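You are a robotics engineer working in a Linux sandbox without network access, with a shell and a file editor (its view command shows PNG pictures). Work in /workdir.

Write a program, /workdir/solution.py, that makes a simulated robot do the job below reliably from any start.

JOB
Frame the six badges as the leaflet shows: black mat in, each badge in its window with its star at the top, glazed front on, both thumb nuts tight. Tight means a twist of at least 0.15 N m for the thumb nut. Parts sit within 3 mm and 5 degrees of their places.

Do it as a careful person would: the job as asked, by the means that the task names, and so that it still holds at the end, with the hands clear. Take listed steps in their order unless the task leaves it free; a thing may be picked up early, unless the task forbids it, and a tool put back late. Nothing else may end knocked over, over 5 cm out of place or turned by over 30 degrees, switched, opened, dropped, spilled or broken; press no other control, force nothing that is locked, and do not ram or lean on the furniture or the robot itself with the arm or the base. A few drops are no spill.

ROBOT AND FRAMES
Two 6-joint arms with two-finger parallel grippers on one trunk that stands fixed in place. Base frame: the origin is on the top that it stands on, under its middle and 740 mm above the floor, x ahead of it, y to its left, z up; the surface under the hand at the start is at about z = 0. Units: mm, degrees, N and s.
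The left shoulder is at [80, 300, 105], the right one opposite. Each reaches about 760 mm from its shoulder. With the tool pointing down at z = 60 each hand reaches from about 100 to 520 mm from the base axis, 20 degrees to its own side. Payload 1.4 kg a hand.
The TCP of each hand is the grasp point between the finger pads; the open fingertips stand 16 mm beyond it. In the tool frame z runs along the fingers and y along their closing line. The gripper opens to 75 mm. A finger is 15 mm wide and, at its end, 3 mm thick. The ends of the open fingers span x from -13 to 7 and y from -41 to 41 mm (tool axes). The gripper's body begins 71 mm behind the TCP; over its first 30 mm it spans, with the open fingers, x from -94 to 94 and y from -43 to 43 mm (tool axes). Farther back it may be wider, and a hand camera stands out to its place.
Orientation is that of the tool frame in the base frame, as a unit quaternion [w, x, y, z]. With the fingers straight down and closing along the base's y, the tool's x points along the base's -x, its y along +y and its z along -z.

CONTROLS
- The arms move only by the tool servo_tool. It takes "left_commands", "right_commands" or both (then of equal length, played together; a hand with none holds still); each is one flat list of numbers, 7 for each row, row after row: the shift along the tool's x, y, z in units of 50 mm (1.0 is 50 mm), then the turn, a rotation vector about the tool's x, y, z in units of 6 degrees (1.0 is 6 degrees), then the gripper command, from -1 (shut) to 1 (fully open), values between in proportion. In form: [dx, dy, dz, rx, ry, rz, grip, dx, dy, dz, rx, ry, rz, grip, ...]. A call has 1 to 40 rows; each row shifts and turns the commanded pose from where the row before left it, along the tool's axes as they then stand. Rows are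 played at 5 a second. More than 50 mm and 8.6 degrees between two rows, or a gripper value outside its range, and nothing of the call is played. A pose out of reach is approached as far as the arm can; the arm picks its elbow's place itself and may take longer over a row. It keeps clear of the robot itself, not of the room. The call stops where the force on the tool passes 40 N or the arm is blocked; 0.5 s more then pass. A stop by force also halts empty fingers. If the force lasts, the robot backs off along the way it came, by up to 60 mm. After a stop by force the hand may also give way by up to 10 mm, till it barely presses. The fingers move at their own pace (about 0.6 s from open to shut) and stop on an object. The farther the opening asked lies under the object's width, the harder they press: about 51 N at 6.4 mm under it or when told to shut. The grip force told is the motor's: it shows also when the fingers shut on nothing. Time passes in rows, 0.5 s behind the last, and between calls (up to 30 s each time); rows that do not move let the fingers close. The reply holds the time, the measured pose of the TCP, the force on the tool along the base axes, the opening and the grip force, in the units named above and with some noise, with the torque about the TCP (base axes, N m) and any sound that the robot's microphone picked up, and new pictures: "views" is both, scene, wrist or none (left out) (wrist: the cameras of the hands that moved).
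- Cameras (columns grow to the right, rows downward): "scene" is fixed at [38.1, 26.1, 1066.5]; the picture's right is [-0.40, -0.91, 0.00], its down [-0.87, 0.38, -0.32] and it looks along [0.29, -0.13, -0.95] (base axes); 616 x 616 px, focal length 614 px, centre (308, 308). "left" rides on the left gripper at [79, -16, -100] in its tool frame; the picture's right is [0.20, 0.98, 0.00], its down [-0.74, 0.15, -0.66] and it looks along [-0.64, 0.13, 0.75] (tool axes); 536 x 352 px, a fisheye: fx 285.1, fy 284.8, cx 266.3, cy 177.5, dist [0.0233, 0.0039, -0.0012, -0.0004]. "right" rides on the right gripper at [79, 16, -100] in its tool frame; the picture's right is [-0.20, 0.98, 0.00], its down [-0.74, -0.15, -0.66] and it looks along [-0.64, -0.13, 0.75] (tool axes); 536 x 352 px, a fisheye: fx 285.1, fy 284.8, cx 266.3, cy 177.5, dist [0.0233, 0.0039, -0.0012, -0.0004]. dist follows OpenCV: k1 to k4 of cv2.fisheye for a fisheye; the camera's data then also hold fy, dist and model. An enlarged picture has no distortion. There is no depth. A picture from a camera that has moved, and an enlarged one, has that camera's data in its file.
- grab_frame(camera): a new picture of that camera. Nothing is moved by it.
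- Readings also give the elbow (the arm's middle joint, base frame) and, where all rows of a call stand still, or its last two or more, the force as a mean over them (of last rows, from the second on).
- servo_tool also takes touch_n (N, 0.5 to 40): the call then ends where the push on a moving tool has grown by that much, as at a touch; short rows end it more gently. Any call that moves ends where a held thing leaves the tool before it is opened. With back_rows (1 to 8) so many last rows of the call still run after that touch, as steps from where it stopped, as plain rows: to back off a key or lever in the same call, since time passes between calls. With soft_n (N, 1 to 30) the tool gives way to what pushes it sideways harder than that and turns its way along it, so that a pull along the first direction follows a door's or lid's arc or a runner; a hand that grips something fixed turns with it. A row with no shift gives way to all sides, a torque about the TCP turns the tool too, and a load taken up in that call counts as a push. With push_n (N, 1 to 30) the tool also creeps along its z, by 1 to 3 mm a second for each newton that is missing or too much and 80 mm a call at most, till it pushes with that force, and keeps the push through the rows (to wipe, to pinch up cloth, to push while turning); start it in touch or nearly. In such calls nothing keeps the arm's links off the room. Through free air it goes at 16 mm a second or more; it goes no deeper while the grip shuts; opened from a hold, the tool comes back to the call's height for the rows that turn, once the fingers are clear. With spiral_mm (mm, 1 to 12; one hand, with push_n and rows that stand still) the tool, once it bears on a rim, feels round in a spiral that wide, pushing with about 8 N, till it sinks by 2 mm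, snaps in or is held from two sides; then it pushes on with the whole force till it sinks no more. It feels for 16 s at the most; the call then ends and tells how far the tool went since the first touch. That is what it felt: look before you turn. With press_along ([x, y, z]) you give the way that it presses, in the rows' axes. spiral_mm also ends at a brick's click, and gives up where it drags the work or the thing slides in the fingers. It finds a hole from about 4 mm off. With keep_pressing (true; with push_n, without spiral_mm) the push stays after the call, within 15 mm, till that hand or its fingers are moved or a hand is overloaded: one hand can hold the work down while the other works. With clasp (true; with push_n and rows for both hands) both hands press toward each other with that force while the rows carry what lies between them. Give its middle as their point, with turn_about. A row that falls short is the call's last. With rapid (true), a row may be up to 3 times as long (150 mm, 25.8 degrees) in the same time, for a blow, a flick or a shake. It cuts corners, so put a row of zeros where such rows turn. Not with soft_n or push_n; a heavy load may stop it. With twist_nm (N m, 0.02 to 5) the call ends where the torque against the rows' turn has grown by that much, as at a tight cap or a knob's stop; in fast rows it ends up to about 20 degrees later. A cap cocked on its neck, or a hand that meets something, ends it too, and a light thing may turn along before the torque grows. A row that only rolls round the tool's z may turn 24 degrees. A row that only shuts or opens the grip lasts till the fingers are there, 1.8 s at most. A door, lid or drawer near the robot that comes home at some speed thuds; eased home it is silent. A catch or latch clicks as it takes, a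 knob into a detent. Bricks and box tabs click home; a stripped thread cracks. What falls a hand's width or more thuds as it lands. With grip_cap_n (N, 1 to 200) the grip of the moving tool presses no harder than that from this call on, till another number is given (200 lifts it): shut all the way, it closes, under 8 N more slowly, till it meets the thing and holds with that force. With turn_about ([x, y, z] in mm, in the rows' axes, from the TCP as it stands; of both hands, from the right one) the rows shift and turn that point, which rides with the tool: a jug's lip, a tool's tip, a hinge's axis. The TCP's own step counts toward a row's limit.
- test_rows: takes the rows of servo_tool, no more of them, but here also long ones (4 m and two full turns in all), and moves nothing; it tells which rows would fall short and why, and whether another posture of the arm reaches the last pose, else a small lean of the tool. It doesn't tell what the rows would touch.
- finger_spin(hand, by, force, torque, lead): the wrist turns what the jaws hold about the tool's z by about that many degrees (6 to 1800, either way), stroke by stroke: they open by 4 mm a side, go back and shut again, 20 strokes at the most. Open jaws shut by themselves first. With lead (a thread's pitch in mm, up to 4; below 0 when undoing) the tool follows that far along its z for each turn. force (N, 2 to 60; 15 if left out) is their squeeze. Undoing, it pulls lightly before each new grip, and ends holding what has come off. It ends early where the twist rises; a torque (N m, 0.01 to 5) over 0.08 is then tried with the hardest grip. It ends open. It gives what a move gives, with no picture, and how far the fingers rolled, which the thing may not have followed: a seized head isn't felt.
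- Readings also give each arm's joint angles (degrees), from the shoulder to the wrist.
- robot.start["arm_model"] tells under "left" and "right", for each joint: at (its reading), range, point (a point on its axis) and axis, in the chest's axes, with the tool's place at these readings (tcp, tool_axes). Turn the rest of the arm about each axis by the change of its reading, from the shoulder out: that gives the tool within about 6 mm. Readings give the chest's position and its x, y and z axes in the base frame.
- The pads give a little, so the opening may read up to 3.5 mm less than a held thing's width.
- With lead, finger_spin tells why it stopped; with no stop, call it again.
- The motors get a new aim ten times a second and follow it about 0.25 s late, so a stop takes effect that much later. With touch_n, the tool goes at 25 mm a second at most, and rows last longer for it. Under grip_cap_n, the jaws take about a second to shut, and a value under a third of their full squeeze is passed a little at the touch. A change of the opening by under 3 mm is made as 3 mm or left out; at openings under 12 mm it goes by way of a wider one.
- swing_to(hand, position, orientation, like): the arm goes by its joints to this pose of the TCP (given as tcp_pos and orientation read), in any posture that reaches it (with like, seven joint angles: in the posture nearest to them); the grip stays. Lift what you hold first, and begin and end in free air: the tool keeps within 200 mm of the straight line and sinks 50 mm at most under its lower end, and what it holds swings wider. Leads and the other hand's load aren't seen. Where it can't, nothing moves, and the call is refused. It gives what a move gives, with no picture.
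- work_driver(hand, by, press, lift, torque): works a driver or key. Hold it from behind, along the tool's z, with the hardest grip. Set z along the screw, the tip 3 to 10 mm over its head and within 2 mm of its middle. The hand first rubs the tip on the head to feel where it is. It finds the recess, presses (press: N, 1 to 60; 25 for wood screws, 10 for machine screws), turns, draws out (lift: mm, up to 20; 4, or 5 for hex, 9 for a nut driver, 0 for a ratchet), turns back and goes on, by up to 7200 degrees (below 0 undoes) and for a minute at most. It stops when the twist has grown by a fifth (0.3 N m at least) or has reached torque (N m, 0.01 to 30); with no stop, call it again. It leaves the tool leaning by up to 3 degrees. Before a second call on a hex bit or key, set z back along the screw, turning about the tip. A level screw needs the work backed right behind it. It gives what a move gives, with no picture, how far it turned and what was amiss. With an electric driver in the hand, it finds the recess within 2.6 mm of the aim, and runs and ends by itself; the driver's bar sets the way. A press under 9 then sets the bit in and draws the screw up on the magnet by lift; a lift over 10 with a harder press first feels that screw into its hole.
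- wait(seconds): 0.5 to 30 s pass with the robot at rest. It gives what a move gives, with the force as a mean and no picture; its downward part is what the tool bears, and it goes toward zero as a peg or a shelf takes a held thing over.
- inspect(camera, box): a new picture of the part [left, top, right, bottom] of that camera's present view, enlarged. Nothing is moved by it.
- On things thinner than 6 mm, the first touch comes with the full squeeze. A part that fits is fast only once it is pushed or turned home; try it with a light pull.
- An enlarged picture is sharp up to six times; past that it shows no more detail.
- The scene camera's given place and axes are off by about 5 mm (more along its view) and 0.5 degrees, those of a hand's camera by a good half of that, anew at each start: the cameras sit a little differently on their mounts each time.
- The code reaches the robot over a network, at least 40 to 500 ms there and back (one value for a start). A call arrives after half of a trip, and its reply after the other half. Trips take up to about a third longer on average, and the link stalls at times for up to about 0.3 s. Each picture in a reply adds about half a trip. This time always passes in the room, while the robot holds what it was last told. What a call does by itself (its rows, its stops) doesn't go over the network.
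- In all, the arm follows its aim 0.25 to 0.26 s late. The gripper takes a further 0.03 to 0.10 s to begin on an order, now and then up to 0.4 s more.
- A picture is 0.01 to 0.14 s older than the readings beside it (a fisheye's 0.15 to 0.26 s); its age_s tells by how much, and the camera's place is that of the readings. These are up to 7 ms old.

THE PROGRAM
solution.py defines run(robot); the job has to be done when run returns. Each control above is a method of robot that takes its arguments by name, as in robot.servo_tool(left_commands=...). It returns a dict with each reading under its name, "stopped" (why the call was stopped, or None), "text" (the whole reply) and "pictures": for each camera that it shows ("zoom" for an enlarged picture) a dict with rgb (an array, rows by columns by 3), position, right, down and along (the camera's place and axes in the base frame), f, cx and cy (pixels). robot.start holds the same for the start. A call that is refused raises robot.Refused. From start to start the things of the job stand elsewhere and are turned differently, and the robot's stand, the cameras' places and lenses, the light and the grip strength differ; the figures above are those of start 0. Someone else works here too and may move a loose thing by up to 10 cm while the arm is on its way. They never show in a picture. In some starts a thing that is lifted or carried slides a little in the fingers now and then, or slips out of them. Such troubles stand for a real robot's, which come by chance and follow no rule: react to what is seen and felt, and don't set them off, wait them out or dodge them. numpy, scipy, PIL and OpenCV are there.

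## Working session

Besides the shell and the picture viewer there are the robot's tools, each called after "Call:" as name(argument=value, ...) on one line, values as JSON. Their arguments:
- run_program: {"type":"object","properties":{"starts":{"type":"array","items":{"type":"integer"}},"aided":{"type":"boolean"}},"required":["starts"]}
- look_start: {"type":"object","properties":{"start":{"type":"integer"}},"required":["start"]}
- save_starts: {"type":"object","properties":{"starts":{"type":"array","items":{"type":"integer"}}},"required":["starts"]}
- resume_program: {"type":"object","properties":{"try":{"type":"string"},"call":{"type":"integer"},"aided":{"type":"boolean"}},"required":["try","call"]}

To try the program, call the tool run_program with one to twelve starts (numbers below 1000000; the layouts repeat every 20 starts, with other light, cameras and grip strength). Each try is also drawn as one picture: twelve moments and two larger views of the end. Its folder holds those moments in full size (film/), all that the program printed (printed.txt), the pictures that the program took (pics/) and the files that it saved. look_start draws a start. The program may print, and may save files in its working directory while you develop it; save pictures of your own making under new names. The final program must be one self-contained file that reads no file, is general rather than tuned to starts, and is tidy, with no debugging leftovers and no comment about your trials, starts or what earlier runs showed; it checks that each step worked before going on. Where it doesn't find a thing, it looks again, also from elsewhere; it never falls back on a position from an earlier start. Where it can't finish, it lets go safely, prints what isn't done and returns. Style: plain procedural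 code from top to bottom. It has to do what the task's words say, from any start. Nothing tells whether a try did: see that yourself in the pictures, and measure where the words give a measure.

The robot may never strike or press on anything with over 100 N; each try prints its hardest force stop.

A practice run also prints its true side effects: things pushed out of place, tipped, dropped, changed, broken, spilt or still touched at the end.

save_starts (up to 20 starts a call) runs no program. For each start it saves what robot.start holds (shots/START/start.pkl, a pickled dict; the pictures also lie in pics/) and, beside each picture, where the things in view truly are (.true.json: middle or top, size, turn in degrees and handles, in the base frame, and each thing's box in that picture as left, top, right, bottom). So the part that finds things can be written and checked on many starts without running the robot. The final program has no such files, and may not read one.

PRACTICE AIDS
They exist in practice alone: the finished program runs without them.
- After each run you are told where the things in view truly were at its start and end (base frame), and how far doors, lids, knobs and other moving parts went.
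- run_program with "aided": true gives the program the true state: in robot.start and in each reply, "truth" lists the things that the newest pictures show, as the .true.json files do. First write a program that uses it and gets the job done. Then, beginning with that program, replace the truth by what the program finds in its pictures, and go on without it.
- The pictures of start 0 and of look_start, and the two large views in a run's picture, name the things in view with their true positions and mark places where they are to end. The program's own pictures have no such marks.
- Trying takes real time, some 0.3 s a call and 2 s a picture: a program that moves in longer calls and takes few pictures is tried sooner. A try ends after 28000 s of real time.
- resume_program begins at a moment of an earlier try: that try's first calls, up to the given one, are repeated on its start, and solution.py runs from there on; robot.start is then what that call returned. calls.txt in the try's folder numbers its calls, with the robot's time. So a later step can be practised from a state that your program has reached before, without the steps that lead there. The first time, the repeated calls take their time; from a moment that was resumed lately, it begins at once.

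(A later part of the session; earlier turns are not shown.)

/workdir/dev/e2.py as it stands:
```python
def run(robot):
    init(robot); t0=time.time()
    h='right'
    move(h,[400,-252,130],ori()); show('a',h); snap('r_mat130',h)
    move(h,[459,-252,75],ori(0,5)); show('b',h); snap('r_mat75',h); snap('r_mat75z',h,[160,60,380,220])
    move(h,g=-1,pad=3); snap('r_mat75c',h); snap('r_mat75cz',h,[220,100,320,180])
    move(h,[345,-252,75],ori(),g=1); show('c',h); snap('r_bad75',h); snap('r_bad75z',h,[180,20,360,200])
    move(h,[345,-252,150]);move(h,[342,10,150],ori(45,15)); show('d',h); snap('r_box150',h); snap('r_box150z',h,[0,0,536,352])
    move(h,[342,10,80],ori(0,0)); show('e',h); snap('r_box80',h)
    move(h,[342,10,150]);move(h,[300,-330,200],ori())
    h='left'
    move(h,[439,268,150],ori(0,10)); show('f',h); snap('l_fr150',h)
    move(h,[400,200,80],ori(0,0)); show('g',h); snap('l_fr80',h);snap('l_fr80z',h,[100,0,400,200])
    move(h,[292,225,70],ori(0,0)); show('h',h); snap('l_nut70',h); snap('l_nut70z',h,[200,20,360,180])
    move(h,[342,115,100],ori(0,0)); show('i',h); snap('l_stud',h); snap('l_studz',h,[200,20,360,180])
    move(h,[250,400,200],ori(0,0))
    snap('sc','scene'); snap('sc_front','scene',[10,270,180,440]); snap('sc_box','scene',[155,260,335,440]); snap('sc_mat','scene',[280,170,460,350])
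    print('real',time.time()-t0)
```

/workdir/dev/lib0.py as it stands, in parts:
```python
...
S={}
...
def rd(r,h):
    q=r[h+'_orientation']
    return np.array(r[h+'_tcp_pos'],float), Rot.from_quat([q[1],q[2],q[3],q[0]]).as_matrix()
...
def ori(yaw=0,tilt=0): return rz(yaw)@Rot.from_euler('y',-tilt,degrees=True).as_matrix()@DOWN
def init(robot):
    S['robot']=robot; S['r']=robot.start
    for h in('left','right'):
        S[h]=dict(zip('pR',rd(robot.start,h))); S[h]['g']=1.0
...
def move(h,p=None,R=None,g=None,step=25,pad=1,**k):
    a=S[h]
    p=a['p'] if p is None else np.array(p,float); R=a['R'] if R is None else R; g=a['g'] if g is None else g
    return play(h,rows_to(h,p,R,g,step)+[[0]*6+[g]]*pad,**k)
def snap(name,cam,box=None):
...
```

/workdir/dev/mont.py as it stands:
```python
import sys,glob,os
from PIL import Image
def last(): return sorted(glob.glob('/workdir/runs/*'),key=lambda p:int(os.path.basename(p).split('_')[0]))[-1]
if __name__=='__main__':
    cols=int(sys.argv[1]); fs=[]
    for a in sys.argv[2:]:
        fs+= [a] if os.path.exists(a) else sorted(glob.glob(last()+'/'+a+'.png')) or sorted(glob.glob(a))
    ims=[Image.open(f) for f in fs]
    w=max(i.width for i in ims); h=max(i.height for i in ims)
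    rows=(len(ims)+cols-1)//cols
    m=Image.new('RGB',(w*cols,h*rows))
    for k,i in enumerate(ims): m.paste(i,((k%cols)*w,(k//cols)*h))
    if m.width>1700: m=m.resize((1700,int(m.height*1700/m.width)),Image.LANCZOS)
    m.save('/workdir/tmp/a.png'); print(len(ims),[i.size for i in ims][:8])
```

View /workdir/tmp/a.png

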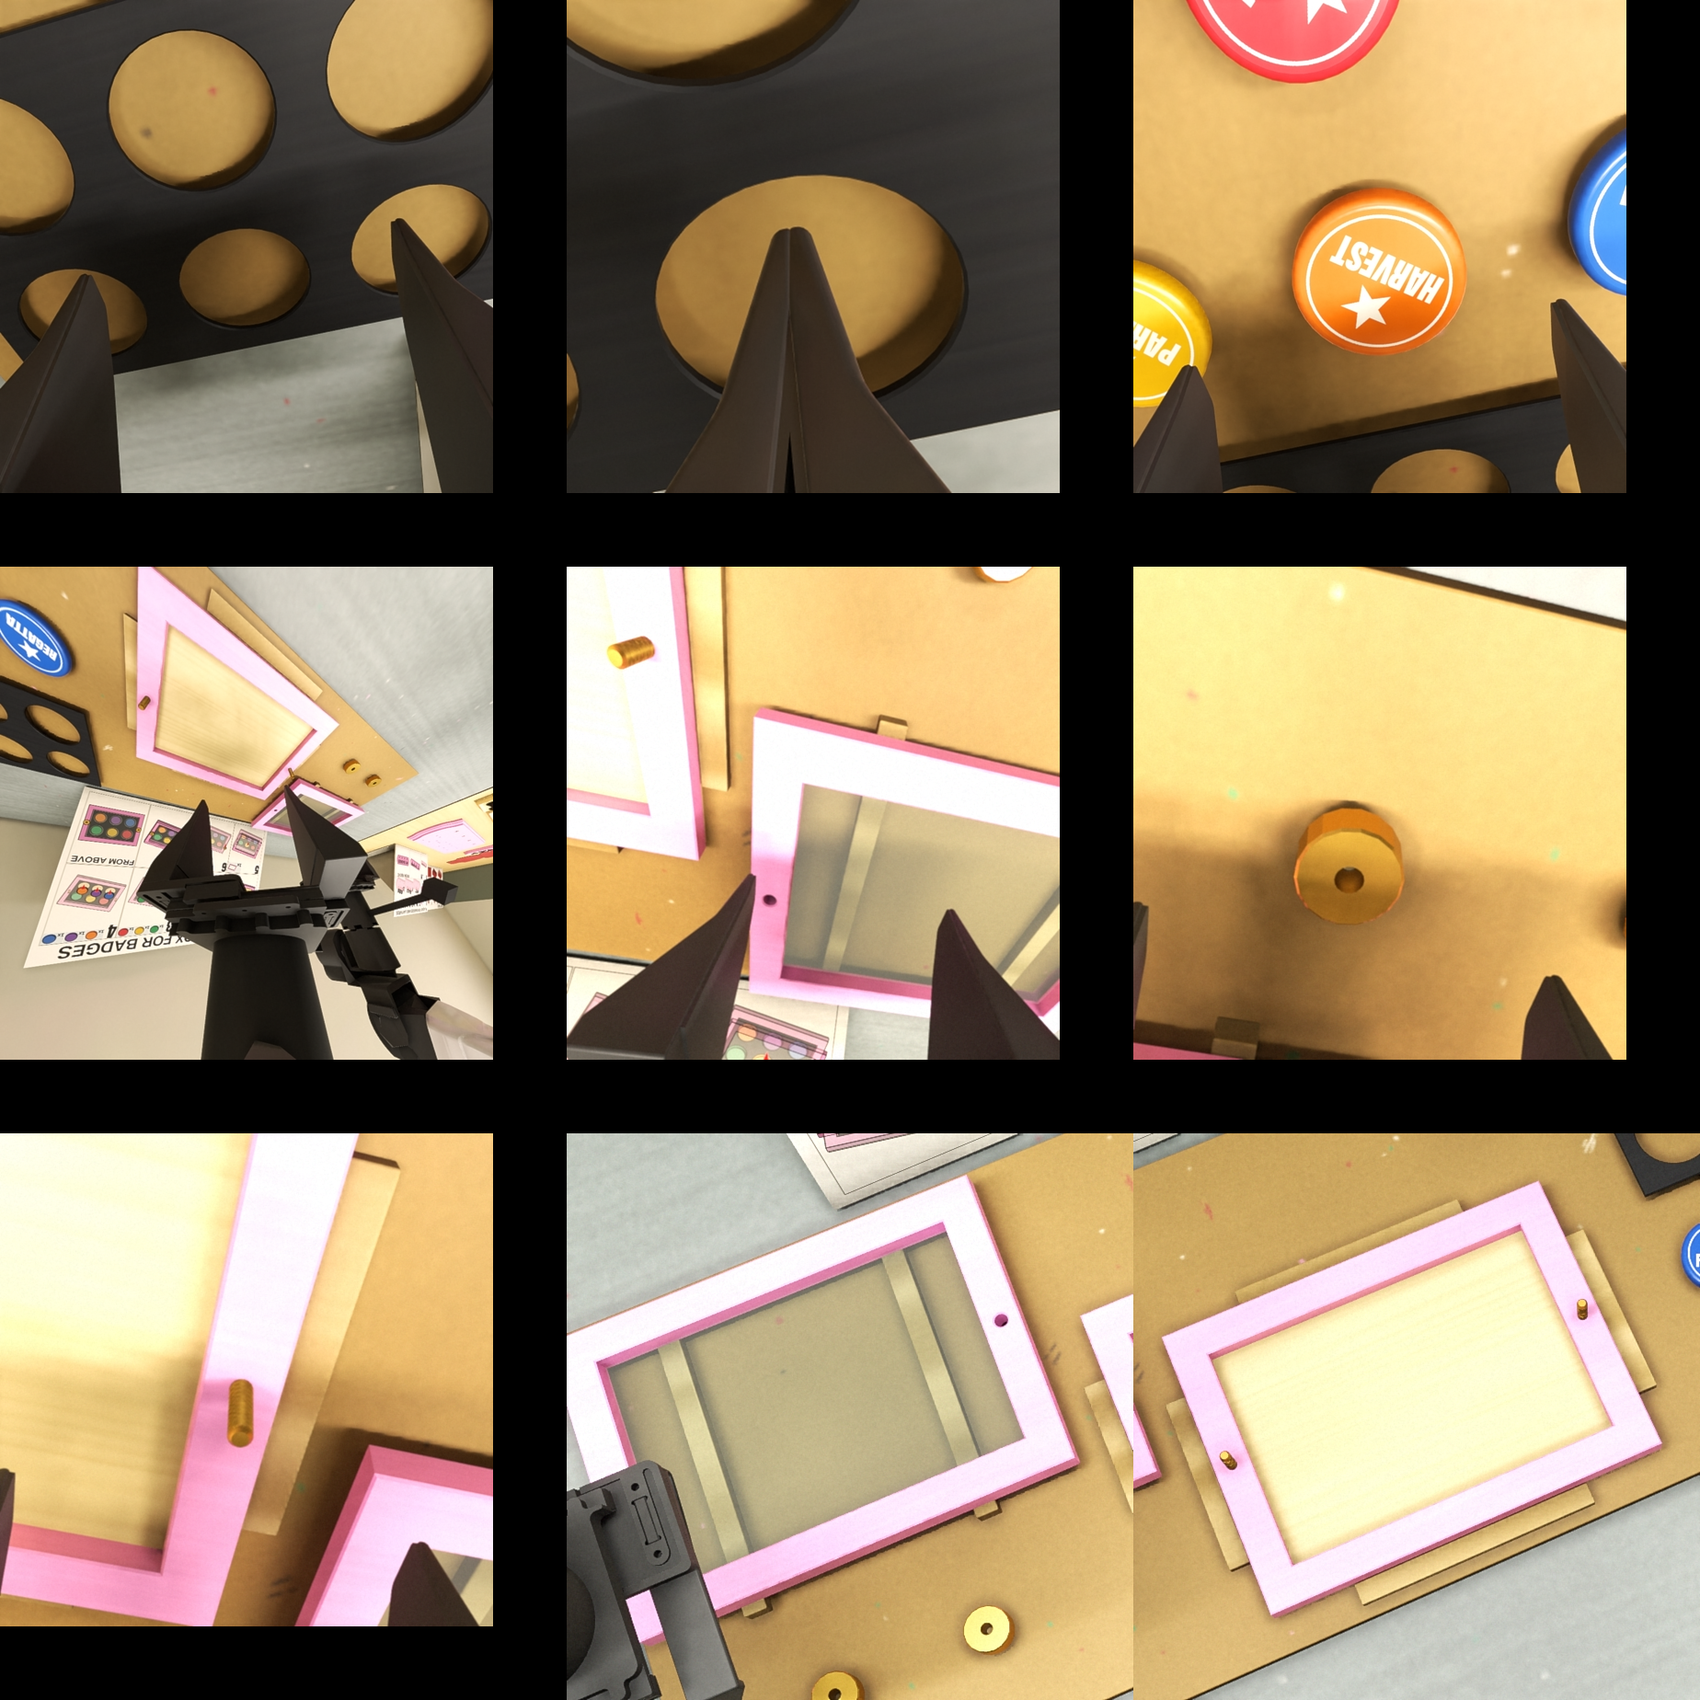

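```bash
cd /workdir; cat > dev/geo.py <<'EOF'
import numpy as np, cv2, json, pickle
from PIL import Image
from scipy.spatial.transform import Rotation as Rot
from scipy.optimize import least_squares
def loadpic(png,js=None):
    c=json.load(open(js or png[:-4]+'.json')); c={k:(np.array(v) if isinstance(v,list) else v) for k,v in c.items()}
    c['rgb']=np.array(Image.open(png).convert('RGB')); return c
def loadlog(run):
    out={}
    for e in pickle.load(open(run+'/log.pkl','rb')):
        p=dict(e['pic']); p['rgb']=np.array(Image.open(f"{run}/{e['name']}.png").convert('RGB')); p['read']=e['read']; p['cam']=e['cam']; out[e['name']]=p
    return out
def campose(p): return np.array([p['right'],p['down'],p['along']]).T, np.array(p['position'],float)
def proj(p,X,d=np.zeros(6)):
    R,t=campose(p); R=Rot.from_rotvec(np.radians(d[3:])).as_matrix()@R; t=t+d[:3]
    c=(X-t)@R
    if p.get('model')=='fisheye':
        r=np.hypot(c[:,0],c[:,1]); th=np.arctan2(r,c[:,2]); k=p['dist']; t2=th*th
        s=th*(1+t2*(k[0]+t2*(k[1]+t2*(k[2]+t2*k[3]))))/np.maximum(r,1e-9)
        return np.c_[p['f']*s*c[:,0]+p['cx'],p['fy']*s*c[:,1]+p['cy']]
    return np.c_[p['f']*c[:,0]/c[:,2]+p['cx'],p['f']*c[:,1]/c[:,2]+p['cy']]
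def seg(a,b,n=20):
    a=np.array(a,float);b=np.array(b,float); s=(np.arange(n)+1.5)/(n+2)
    return np.c_[a+np.outer(s,b-a),np.tile((b-a)/np.linalg.norm(b-a),(n,1))]
def rect(c,hx,hy,z,n=20):
    P=[(c[0]+a*hx,c[1]+b*hy,z) for a,b in[(-1,-1),(1,-1),(1,1),(-1,1)]]
    return [seg(P[i],P[(i+1)%4],n) for i in range(4)]   # right, far, left, near
def circ(c,r,z,n=24,a0=0,a1=360):
    a=np.radians(a0+(a1-a0)*(np.arange(n)+.5)/n)
    return np.c_[c[0]+r*np.cos(a),c[1]+r*np.sin(a),np.full(n,z),-np.sin(a),np.cos(a),np.zeros(n)]
def edges(p,M,d,rng):
    u=proj(p,M[:,:3],d); t=proj(p,M[:,:3]+.1*M[:,3:6],d)-u; t/=np.linalg.norm(t,axis=1)[:,None]; n=np.c_[-t[:,1],t[:,0]]
    s=np.arange(-rng-1,rng+1.01,.25)
    im=cv2.GaussianBlur(p['rgb'].astype(np.float32),(0,0),.7)
    pr=0
    for o in(-2,0,2):
        q=u[:,None]+s[None,:,None]*n[:,None]+o*t[:,None]
        pr=pr+cv2.remap(im,q[...,0].astype(np.float32),q[...,1].astype(np.float32),cv2.INTER_CUBIC)/3
    g=np.linalg.norm(pr[:,4:]-pr[:,:-4],axis=2); s=s[2:-2]
    i=np.argmax(g*(1-.5*(s/(rng+1))**2),1); i=np.clip(i,3,len(s)-4); k=np.arange(len(u))
    for _ in range(3): i=np.clip(i+np.sign(g[k,i+1]-g[k,i-1]).astype(int)*(np.maximum(g[k,i+1],g[k,i-1])>g[k,i]),3,len(s)-4)
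    a,b,c=g[k,i-2],g[k,i],g[k,i+2]
    off=s[i]+.5*np.clip(.5*(a-c)/np.minimum(a-2*b+c,-1e-6),-1,1)
    H,W=im.shape[:2]
    ok=(b>6)&(u[:,0]>rng+3)&(u[:,0]<W-rng-3)&(u[:,1]>rng+3)&(u[:,1]<H-rng-3)&(abs(off)<rng-.3)
    return u+off[:,None]*n,n,ok
def overlay(p,M,d=np.zeros(6),scale=2,col=(0,255,0)):
    im=cv2.resize(p['rgb'],None,fx=scale,fy=scale,interpolation=cv2.INTER_CUBIC)
    for u in (proj(p,M[:,:3],d)+.5)*scale-.5:
        if np.all(np.abs(u)<1e4): cv2.circle(im,(int(round(u[0])),int(round(u[1]))),1,col,-1)
    return im
def ray_plane(p,uv,z,d=np.zeros(6)):
    R,t=campose(p); R=Rot.from_rotvec(np.radians(d[3:])).as_matrix()@R; t=t+d[:3]
    v=np.array([(uv[0]-p['cx'])/p['f'],(uv[1]-p['cy'])/p['f'],1])@R.T
    return t+v*(z-t[2])/v[2]
EOF
cat > dev/g1.py <<'EOF'
import sys; sys.path.insert(0,'dev')
from geo import *
L=loadlog('runs/004_start0')
P9=[loadpic(f'runs/002_start9/pics/{i:03d}_zoom.png') for i in range(1,14)]
ims=[]
for p,c in[(P9[4],(342,160)),(L['sc_box'],(342,10))]:
    M=np.vstack(rect(c,85,115,25)+rect(c,65,95,25)+rect(c,65,95,15)+[circ((c[0],c[1]+s*105),3,z,8) for s in(-1,1) for z in(25,50)])
    ims.append(overlay(p,M,scale=1))
Image.fromarray(np.hstack(ims)).save('tmp/a.png')
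EOF
python3 dev/g1.py
```

```text
(no output)
```

View /workdir/tmp/a.png

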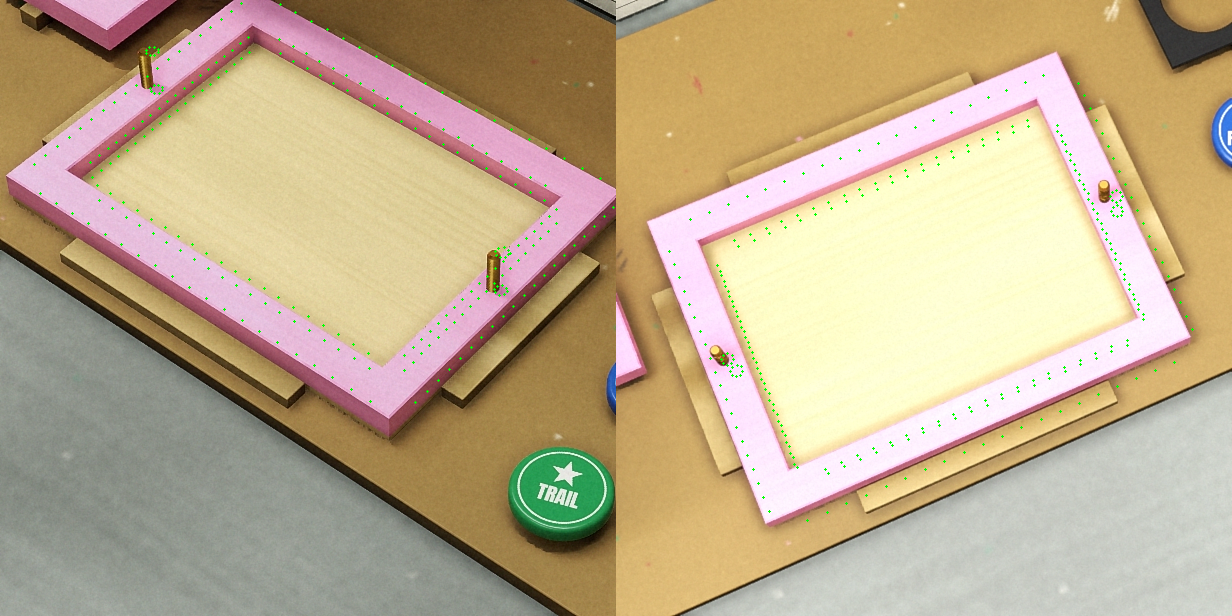

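```bash
cd /workdir; cat >> dev/lib0.py <<'EOF'
def zoom_at(name,X,half,cam='scene'):
    p=robot_pic(cam)
    c=(np.array(X,float)-p['position'])@np.array([p['right'],p['down'],p['along']]).T
    if 'dist' in p:
        r=np.hypot(c[0],c[1]); th=np.arctan2(r,c[2]); u=p['f']*th*(1+.0233*th*th)*c[:2]/r+[p['cx'],p['cy']]
    else: u=p['f']*c[:2]/c[2]+[p['cx'],p['cy']]
    return snap(name,cam,[int(u[0]-half),int(u[1]-half),int(u[0]+half),int(u[1]+half)])
def robot_pic(cam):
    p0=S['robot'].start['pictures'][cam]
    if cam=='scene': return p0
    t0,R0=rd(S['robot'].start,cam); t,R=rd(S['r'],cam); D=R@R0.T
    p=dict(p0); p['position']=t+D@(p0['position']-t0)
    for k in('right','down','along'): p[k]=D@p0[k]
    return p
EOF
cat > dev/e3.py <<'EOF'
def run(robot):
    init(robot); t0=time.time()
    move('left',[250,560,200],ori(50,0)); move('right',[250,-450,200],ori(-40,0))
    zoom_at('box',[342,160,25],120); zoom_at('front',[439,418,30],105); zoom_at('mat',[459,-102,22],100); zoom_at('bad',[310,-102,22],100)
    zoom_at('nuts',[292,415,15],51); zoom_at('frA',[400,330,30],51); zoom_at('frB',[490,500,30],51); zoom_at('boxA',[300,60,25],51); zoom_at('boxB',[390,260,25],51)
    h='right'
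    move(h,[300,-102,90],ori(0,0)); zoom_at('fing_open',[300,-102,100],51)
    move(h,g=-1,pad=3); zoom_at('fing_shut',[300,-102,100],51)
    move(h,R=ori(38,0)); zoom_at('fing_shut38',[300,-102,100],51)
    move(h,R=ori(-52,0)); zoom_at('fing_shut-52',[300,-102,100],51); zoom_at('hand-52',[300,-102,160],130)
    move(h,[300,-102,90],ori(0,20),g=1); move(h,[230,-102,45],ori(0,20)); zoom_at('bad_side',[275,-102,20],45,h); snap('r1',h)
    move(h,[230,-102,100]);move(h,[400,-60,100],ori(30,20)); move(h,[405,-65,55],ori(30,20)); zoom_at('mat_side',[430,-42,20],60,h); snap('r2',h)
    h='left'
    move(h,[250,440,100],ori(0,20)); move(h,[240,455,40],ori(0,20)); zoom_at('nut_side',[292,455,16],45,h); snap('l1',h)
    move(h,[310,455,80],ori(0,-10));move(h,[305,455,50],ori(0,-10)); zoom_at('nut_top',[292,455,16],45,h)
    move(h,[320,440,90]);move(h,[470,313,90],ori(0,0)); move(h,[470,313,62]); zoom_at('hole',[439,313,34],45,h)
    move(h,[470,313,100]);move(h,[320,265,100],ori(0,10)); move(h,[310,265,70]); zoom_at('stud',[342,265,38],45,h)
    print('real',time.time()-t0)
EOF
cat dev/lib0.py dev/e3.py > solution.py
```

```text
(no output)
```

Call:
run_program(starts=[9])

```text
start 9: the program crashed; ended at 46 s after 40 calls; force stops 0; side effects: none; picture: runs/005_start9/film.png
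truly, at the start (base frame, mm): window mat middle [459.0, -102.0, 21.0], turned -90.0 degrees; glazed front middle [439.0, 418.0, 27.0], turned -90.0 degrees; red souvenir badge middle [275.0, -102.0, 20.0], turned -55.0 degrees; yellow souvenir badge middle [345.0, -172.0, 20.0], turned -140.0 degrees; green souvenir badge middle [275.0, -32.0, 20.0], turned -70.0 degrees; blue souvenir badge middle [345.0, -32.0, 20.0], turned -115.0 degrees; purple souvenir badge middle [275.0, -172.0, 20.0], turned -30.0 degrees; orange souvenir badge middle [345.0, -102.0, 20.0], turned -130.0 degrees; thumb nut middle [292.0, 375.0, 16.0], turned -90.0 degrees; thumb nut middle [292.0, 455.0, 16.0], turned -90.0 degrees; badge frame work board middle [387.0, 160.0, 10.0], turned -90.0 degrees; shadow box middle [342.0, 160.0, 30.0], turned -90.0 degrees; badge frame leaflet middle [642.0, 160.0, 133.0], turned -90.0 degrees
truly, at the end (base frame, mm): window mat middle [463.0, -115.0, 21.0], turned -90.0 degrees; glazed front middle [445.0, 405.0, 27.0], turned -89.0 degrees; red souvenir badge middle [279.0, -115.0, 20.0], turned -55.0 degrees; yellow souvenir badge middle [349.0, -185.0, 20.0], turned -140.0 degrees; green souvenir badge middle [279.0, -45.0, 20.0], turned -70.0 degrees; blue souvenir badge middle [349.0, -45.0, 20.0], turned -115.0 degrees; orange souvenir badge middle [349.0, -115.0, 20.0], turned -130.0 degrees; thumb nut middle [296.0, 362.0, 16.0], turned -90.0 degrees; thumb nut middle [296.0, 442.0, 16.0], turned -90.0 degrees; badge frame work board middle [391.0, 147.0, 10.0], turned -90.0 degrees; shadow box middle [346.0, 146.0, 30.0], turned -90.0 degrees; badge frame leaflet middle [642.0, 160.0, 133.0], turned -90.0 degrees
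Traceback (most recent call last):
  File "solution.py", line 78, in run
    move(h,[320,440,90]);move(h,[470,313,90],ori(0,0)); move(h,[470,313,62]); zoom_at('hole',[439,313,34],45,h)
                                                                              ~~~~~~~^^^^^^^^^^^^^^^^^^^^^^^^^^
  File "solution.py", line 55, in zoom_at
    return snap(name,cam,[int(u[0]-half),int(u[1]-half),int(u[0]+half),int(u[1]+half)])
  File "solution.py", line 44, in snap
    r=S['robot'].inspect(camera=cam,box=box); p=r['pictures']['zoom']
Refused: 548 is not a number from 0 to 536
```

```bash
cd /workdir; python3 dev/mont.py 3 fing_open fing_shut38 fing_shut-52 hand-52 bad_side mat_side nut_side nut_top hole
```

```text
8 [(616, 616), (616, 616), (616, 616), (616, 616), (536, 536), (536, 536), (536, 536), (536, 536)]
```

View /workdir/tmp/a.png

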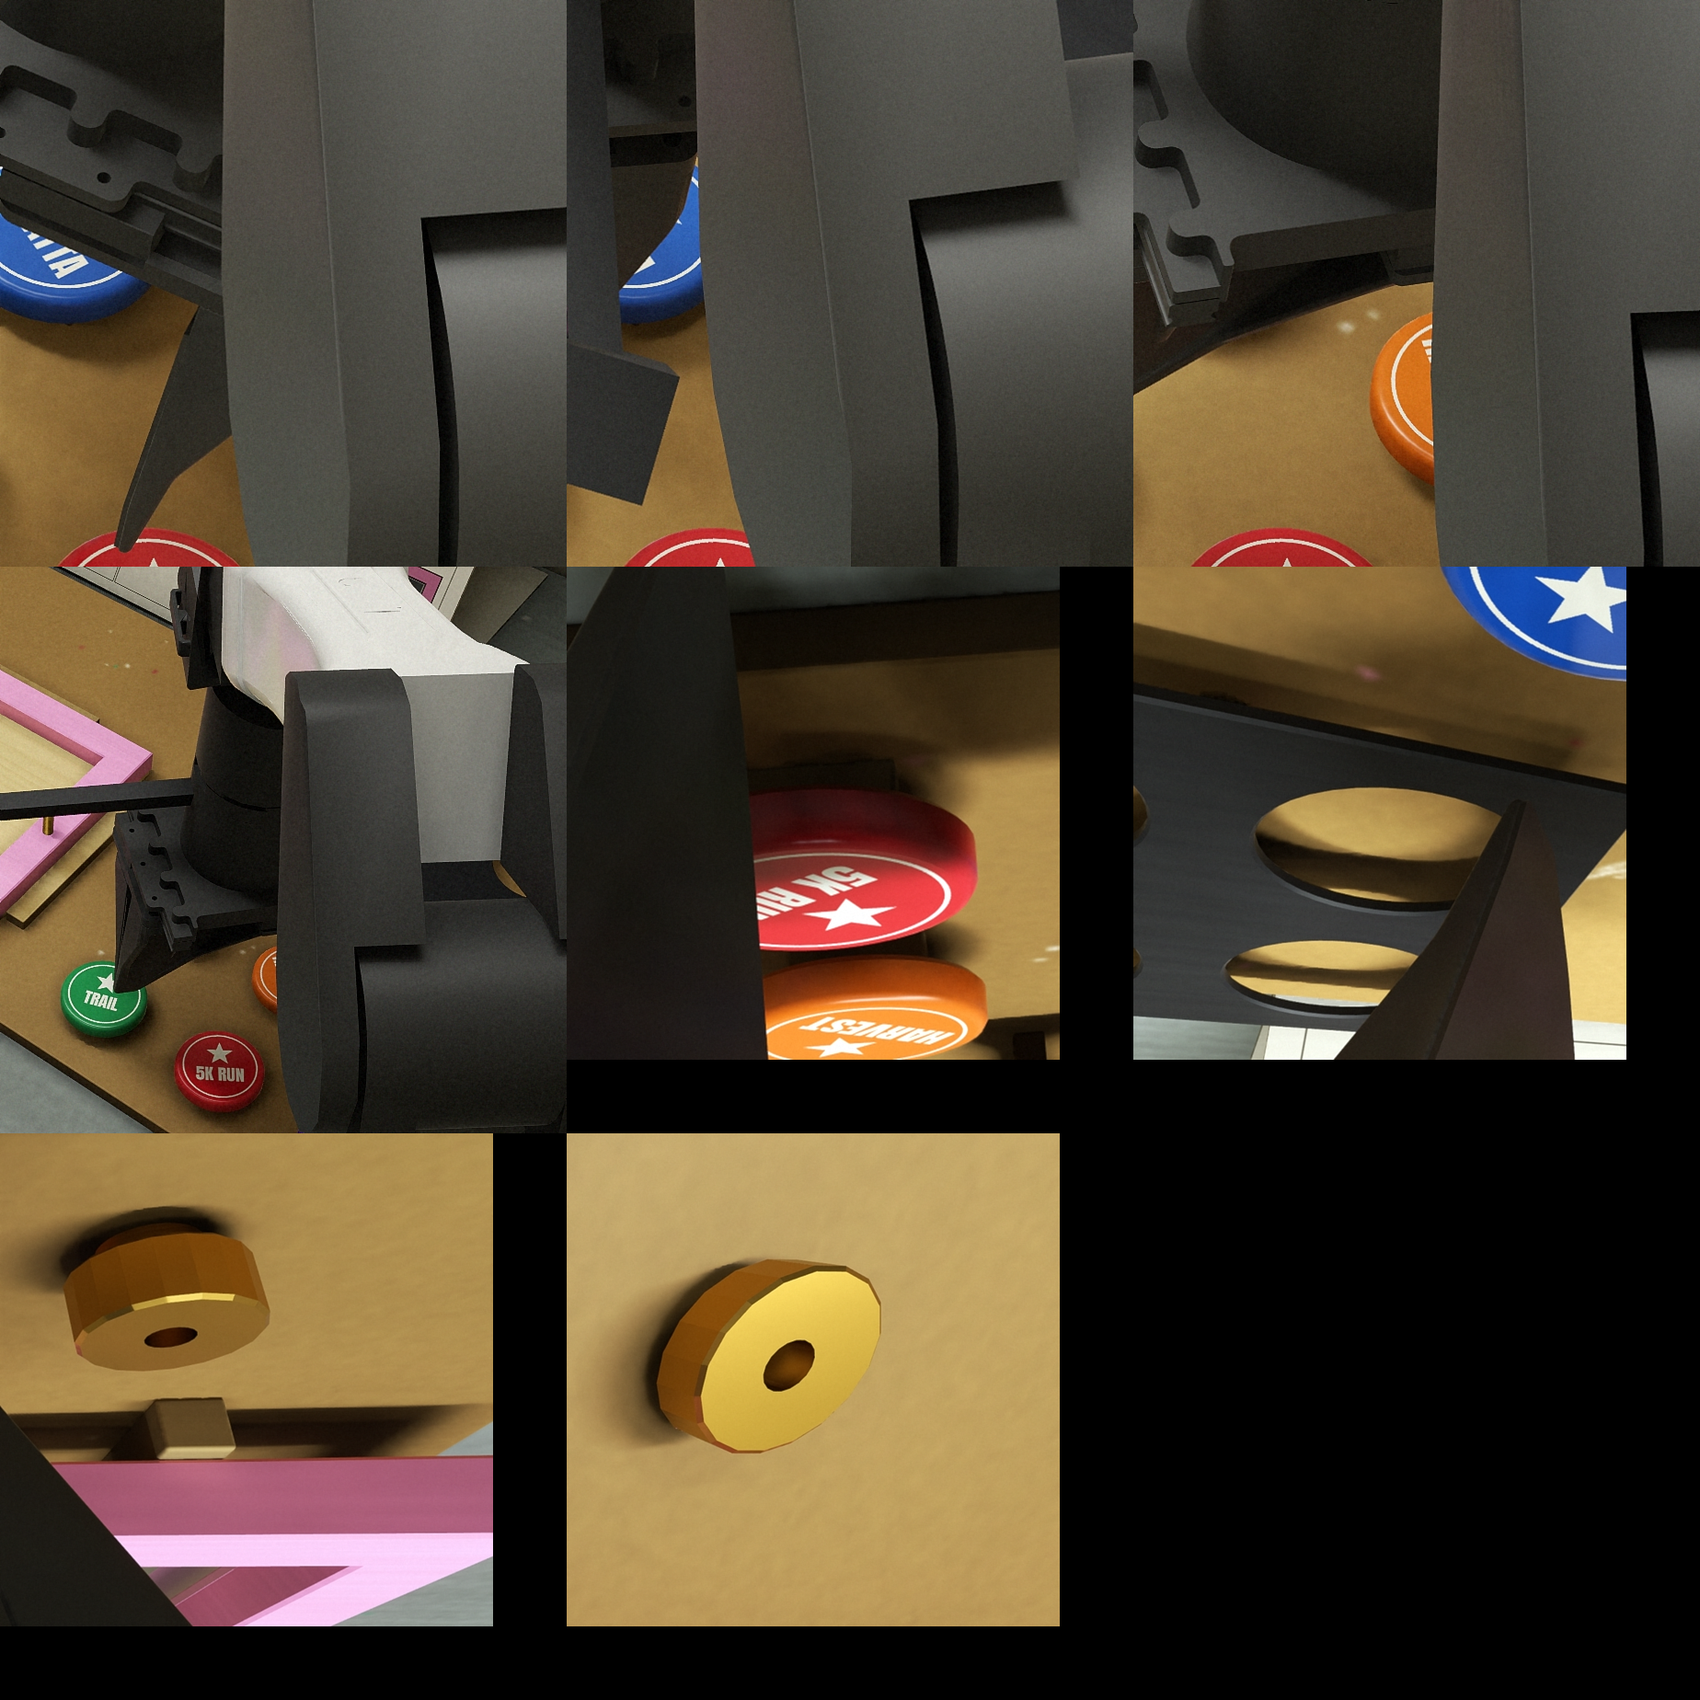

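View /workdir/runs/005_start9/film.png

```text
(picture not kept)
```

```bash
cd /workdir; cat runs/005_start9/calls.txt | tr '\n' ';'; ls runs/005_start9/film; python3 - <<'EOF'
import sys; sys.path.insert(0,'dev')
from geo import *
import glob
fs=sorted(glob.glob('runs/005_start9/film/*.png'))
a=[np.array(Image.open(f).convert('L')).astype(np.float32) for f in fs]
print(a[0].shape)
L=loadlog('runs/005_start9')
for k,p in L.items():
    r=p['read']; print(k,r['clock'],r['right_tcp_pos'],r['right_ft_force'],r['left_tcp_pos'],r['left_ft_force'])
EOF
```

```text
1 2.4 s servo_tool;2 4.6 s servo_tool;3 4.6 s inspect;4 5.0 s inspect;5 5.4 s inspect;6 5.8 s inspect;7 6.2 s inspect;8 6.6 s inspect;9 7.2 s inspect;10 7.6 s inspect;11 8.0 s inspect;12 12.1 s servo_tool;13 12.2 s inspect;14 14.4 s servo_tool;15 14.4 s inspect;16 17.0 s servo_tool;17 17.1 s inspect;18 21.4 s servo_tool;19 21.5 s inspect;20 21.9 s inspect;21 25.0 s servo_tool;22 26.6 s servo_tool;23 26.7 s inspect;24 27.1 s grab_frame;25 28.7 s servo_tool;26 31.1 s servo_tool;27 32.2 s servo_tool;28 32.3 s inspect;29 32.7 s grab_frame;30 35.4 s servo_tool;31 36.8 s servo_tool;32 36.9 s inspect;33 37.3 s grab_frame;34 39.5 s servo_tool;35 40.7 s servo_tool;36 40.8 s inspect;37 42.3 s servo_tool;38 44.6 s servo_tool;39 45.8 s servo_tool;00_0s.png
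01_5s.png
02_5s.png
03_12s.png
04_21s.png
05_27s.png
06_27s.png
07_32s.png
08_37s.png
09_45s.png
10_45s.png
11_46s.png
(400, 640)
box 4.6 [303.6, -398.1, 174.2] [8.1, 4.7, 3.0] [300.7, 467.5, 160.2] [-1.4, -0.4, -2.4]
front 4.6 [303.6, -398.1, 174.2] [8.1, 4.7, 3.0] [300.7, 467.5, 160.2] [-1.4, -0.4, -2.4]
mat 4.6 [303.6, -398.1, 174.2] [8.1, 4.7, 3.0] [300.7, 467.5, 160.2] [-1.4, -0.4, -2.4]
bad 4.6 [303.6, -398.1, 174.2] [8.1, 4.7, 3.0] [300.7, 467.5, 160.2] [-1.4, -0.4, -2.4]
nuts 4.6 [303.6, -398.1, 174.2] [8.1, 4.7, 3.0] [300.7, 467.5, 160.2] [-1.4, -0.4, -2.4]
frA 4.6 [303.6, -398.1, 174.2] [8.1, 4.7, 3.0] [300.7, 467.5, 160.2] [-1.4, -0.4, -2.4]
frB 4.6 [303.6, -398.1, 174.2] [8.1, 4.7, 3.0] [300.7, 467.5, 160.2] [-1.4, -0.4, -2.4]
boxA 4.6 [303.6, -398.1, 174.2] [8.1, 4.7, 3.0] [300.7, 467.5, 160.2] [-1.4, -0.4, -2.4]
boxB 4.6 [303.6, -398.1, 174.2] [8.1, 4.7, 3.0] [300.7, 467.5, 160.2] [-1.4, -0.4, -2.4]
fing_open 12.1 [267.9, -63.7, 71.4] [-2.9, -4.1, -1.4] [301.1, 467.7, 161.2] [0.5, -0.8, -1.5]
fing_shut 14.4 [268.2, -63.5, 71.4] [-3.8, -4.5, -1.0] [301.2, 467.8, 161.5] [-1.1, -0.3, -1.4]
fing_shut38 17.0 [273.4, -60.3, 72.9] [-3.2, -5.0, -1.9] [301.4, 467.7, 161.9] [0.1, -0.8, -2.6]
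fing_shut-52 21.4 [271.7, -57.1, 67.0] [1.5, 2.4, 1.0] [301.5, 467.8, 162.3] [-0.6, -0.1, -0.9]
hand-52 21.4 [271.7, -57.1, 67.0] [1.5, 2.4, 1.0] [301.5, 467.8, 162.3] [-0.6, -0.1, -0.9]
bad_side 26.6 [205.0, -72.9, 23.6] [1.8, 3.4, 0.9] [301.5, 468.2, 162.9] [-0.6, 0.4, -2.0]
r1 26.6 [205.0, -72.9, 23.6] [1.8, 3.4, 0.9] [301.5, 468.2, 162.9] [-0.6, 0.4, -2.0]
mat_side 32.2 [371.5, -3.6, 44.9] [-0.8, 1.6, 0.4] [301.8, 468.4, 163.2] [0.7, 0.3, -2.0]
r2 32.2 [371.5, -3.6, 44.9] [-0.8, 1.6, 0.4] [301.8, 468.4, 163.2] [0.7, 0.3, -2.0]
nut_side 36.8 [372.4, -3.1, 44.7] [-0.5, 0.5, 2.1] [252.8, 365.0, 24.0] [-2.9, -0.7, 18.7]
l1 36.8 [372.4, -3.1, 44.7] [-0.5, 0.5, 2.1] [252.8, 365.0, 24.0] [-2.9, -0.7, 18.7]
nut_top 40.7 [372.4, -3.4, 44.2] [-0.1, 0.6, 1.1] [321.8, 350.3, 35.0] [1.4, -0.8, 7.3]
```

```bash
cd /workdir; python3 - <<'EOF'
import sys; sys.path.insert(0,'dev')
from geo import *
import glob
fs=sorted(glob.glob('runs/005_start9/film/*.png'))
a=[np.array(Image.open(f).convert('L')).astype(np.float32) for f in fs]
T=a[1][225:275,215:300]
for f,i in zip(fs,a):
    m=cv2.matchTemplate(i[205:295,195:320],T,cv2.TM_CCOEFF_NORMED); print(f[-10:],cv2.minMaxLoc(m)[1:4:2])
EOF
```

```text
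/00_0s.png (0.98103928565979, (20, 20))
/01_5s.png (1.0, (20, 20))
/02_5s.png (1.0, (20, 20))
03_12s.png (0.999873161315918, (20, 20))
04_21s.png (0.9991236329078674, (20, 20))
05_27s.png (0.999734103679657, (20, 20))
06_27s.png (0.999734103679657, (20, 20))
07_32s.png (0.9998273849487305, (20, 20))
08_37s.png (0.9732350707054138, (20, 20))
09_45s.png (0.9743160605430603, (27, 22))
10_45s.png (0.9743160605430603, (27, 22))
11_46s.png (0.9730690121650696, (28, 23))
```

```bash
cd /workdir; cat > dev/g2.py <<'EOF'
import sys; sys.path.insert(0,'dev')
from geo import *
L=loadlog('runs/005_start9'); L0=loadlog('runs/004_start0')
G=dict(bz=25,bix=65,biy=95,bfloor=15,fz=34,fix=65,fiy=95,fglass=22,hy=105,hr=3.5,wr=24,wx=30,wy=60,ring=18.5,bdz=24,nh=3,nz=23,mz=22,fbot=19,bbot=13,sy=105,sz=50,sr=2.4)
def model(g,oy,oblique):
    b=(342,10+oy); f=(439,268+oy); m=(459,-252+oy)
    M={}
    M['bo']=rect(b,85,115,g['bz']); M['bi']=rect(b,g['bix'],g['biy'],g['bz'])
    fl=rect(b,g['bix'],g['biy'],g['bfloor']); M['bf']=[fl[1],fl[2]] if oblique else [fl[1]]
    M['fo']=rect(f,85,115,g['fz']); M['fi']=rect(f,g['fix'],g['fiy'],g['fz'])
    fl=rect(f,g['fix'],g['fiy'],g['fglass']); M['fg']=[fl[1],fl[2]]
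    M['hole']=[circ((f[0],f[1]+s*g['hy']),g['hr'],g['fz'],12) for s in(-1,1)]
    M['win']=[circ((m[0]+a*g['wx'],m[1]+c*g['wy']),g['wr'],g['mz'],12,130,310) for a in(-1,1) for c in(-1,0,1)]
    M['winb']=[circ((m[0]+a*g['wx'],m[1]+c*g['wy']),g['wr'],g['mz']-3,12,-30,110) for a in(-1,1) for c in(-1,0,1)]
    r=rect(m,64,94,g['mz']); M['mat']=[r[2]]
    M['ring']=[circ((x,y+oy),g['ring'],g['bdz']) for x in(275,345) for y in(-182,-252,-322)]
    M['nh']=[circ((292,y+oy),g['nh'],g['nz'],12) for y in(225,305)]
    if oblique:
        r=rect(f,85,115,g['fbot']); M['fbot']=[r[0],r[3]]
    return {k:np.vstack(v) for k,v in M.items()}
sets=[([L[k] for k in'box front mat bad nuts frA frB boxA boxB'.split()],150,True),([L0[k] for k in('sc_front','sc_box','sc_mat')],0,False)]
free=['bz','bix','biy','bfloor','fix','fiy','fglass','hy','hr','wr','wx','wy','nh','fbot','ring']
x=np.r_[np.zeros(12),[G[k] for k in free]]
# coarse: shift of camera by grid search on box edges
for si,(pics,oy,ob) in enumerate(sets):
    p=pics[0] if ob else pics[1]; M=model(G,oy,ob); M=np.vstack([M['bo'],M['bi']])
    g=cv2.GaussianBlur(p['rgb'].astype(np.float32),(0,0),2); g=np.sqrt((cv2.Sobel(g,-1,1,0)**2+cv2.Sobel(g,-1,0,1)**2).sum(2))
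    best=max(((g[tuple(np.clip(proj(p,M[:,:3],np.array([a,b,0,0,0,0.])).round().astype(int),0,615).T[::-1])].mean(),a,b) for a in range(-20,21) for b in range(-20,21)))
    x[6*si:6*si+2]=best[1:]
for rng in(9,7,5,4,3,2,2):
    g=dict(G,**dict(zip(free,x[12:]))); obs=[]
    for si,(pics,oy,ob) in enumerate(sets):
        M=model(g,oy,ob)
        for p in pics:
            for k in M:
                if rng>4 and k in('bf','fg','fbot','winb','nh','hole'): continue
                e,n,ok=edges(p,M[k],x[6*si:6*si+6],rng*(2 if p['f']>4000 and k!='ring' else 1))
                if ok.any(): obs.append((si,p,k,e,n,ok))
    def res(x,det=False):
        g=dict(G,**dict(zip(free,x[12:]))); Ms=[model(g,oy,ob) for _,oy,ob in sets]
        r=[(((proj(p,Ms[si][k][:,:3],x[6*si:6*si+6])-e)*n).sum(1))[ok] for si,p,k,e,n,ok in obs]
        if det: return r
        return np.concatenate(r+[(x[12:]-[G[k] for k in free])*.1])
    x=least_squares(res,x,loss='cauchy',f_scale=rng/5).x
print(np.round(x[:12],2)); print(dict(zip(free,np.round(x[12:],2).tolist())))
g=dict(G,**dict(zip(free,x[12:]))); M=np.vstack(list(model(g,150,True).values()))
pickle.dump(x,open('tmp/cam9.pkl','wb'))
b=(342,160)
M=np.vstack([M]+[circ((b[0],b[1]+s*105),3,z,12) for s in(-1,1) for z in(g['bz'],50)]+[circ((292,y),r,z,24) for y in(375,455) for r,z in((12,23),(12,13))]+[circ((x_,y),22,20,36) for x_ in(275,345) for y in(-32,-102,-172)])
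ims=[overlay(L[k],M,x[:6],1) for k in('boxA','frA','nuts','mat')]
Image.fromarray(np.vstack([np.hstack(ims[:2]),np.hstack(ims[2:])])).save('tmp/a.png')
EOF
time python3 dev/g2.py
```

```text
[ 6.48 -1.46 -3.66 -0.01 -0.03  0.15  1.96  1.85  0.22 -0.19  0.48 -0.44]
{'bz': 26.96, 'bix': 65.06, 'biy': 94.98, 'bfloor': 15.75, 'fix': 64.94, 'fiy': 94.92, 'fglass': 20.53, 'hy': 104.99, 'hr': 3.5, 'wr': 22.83, 'wx': 31.0, 'wy': 61.01, 'nh': 2.85, 'fbot': 20.48, 'ring': 17.88}
real	0m30.990s
user	0m31.915s
sys	0m2.313s
```

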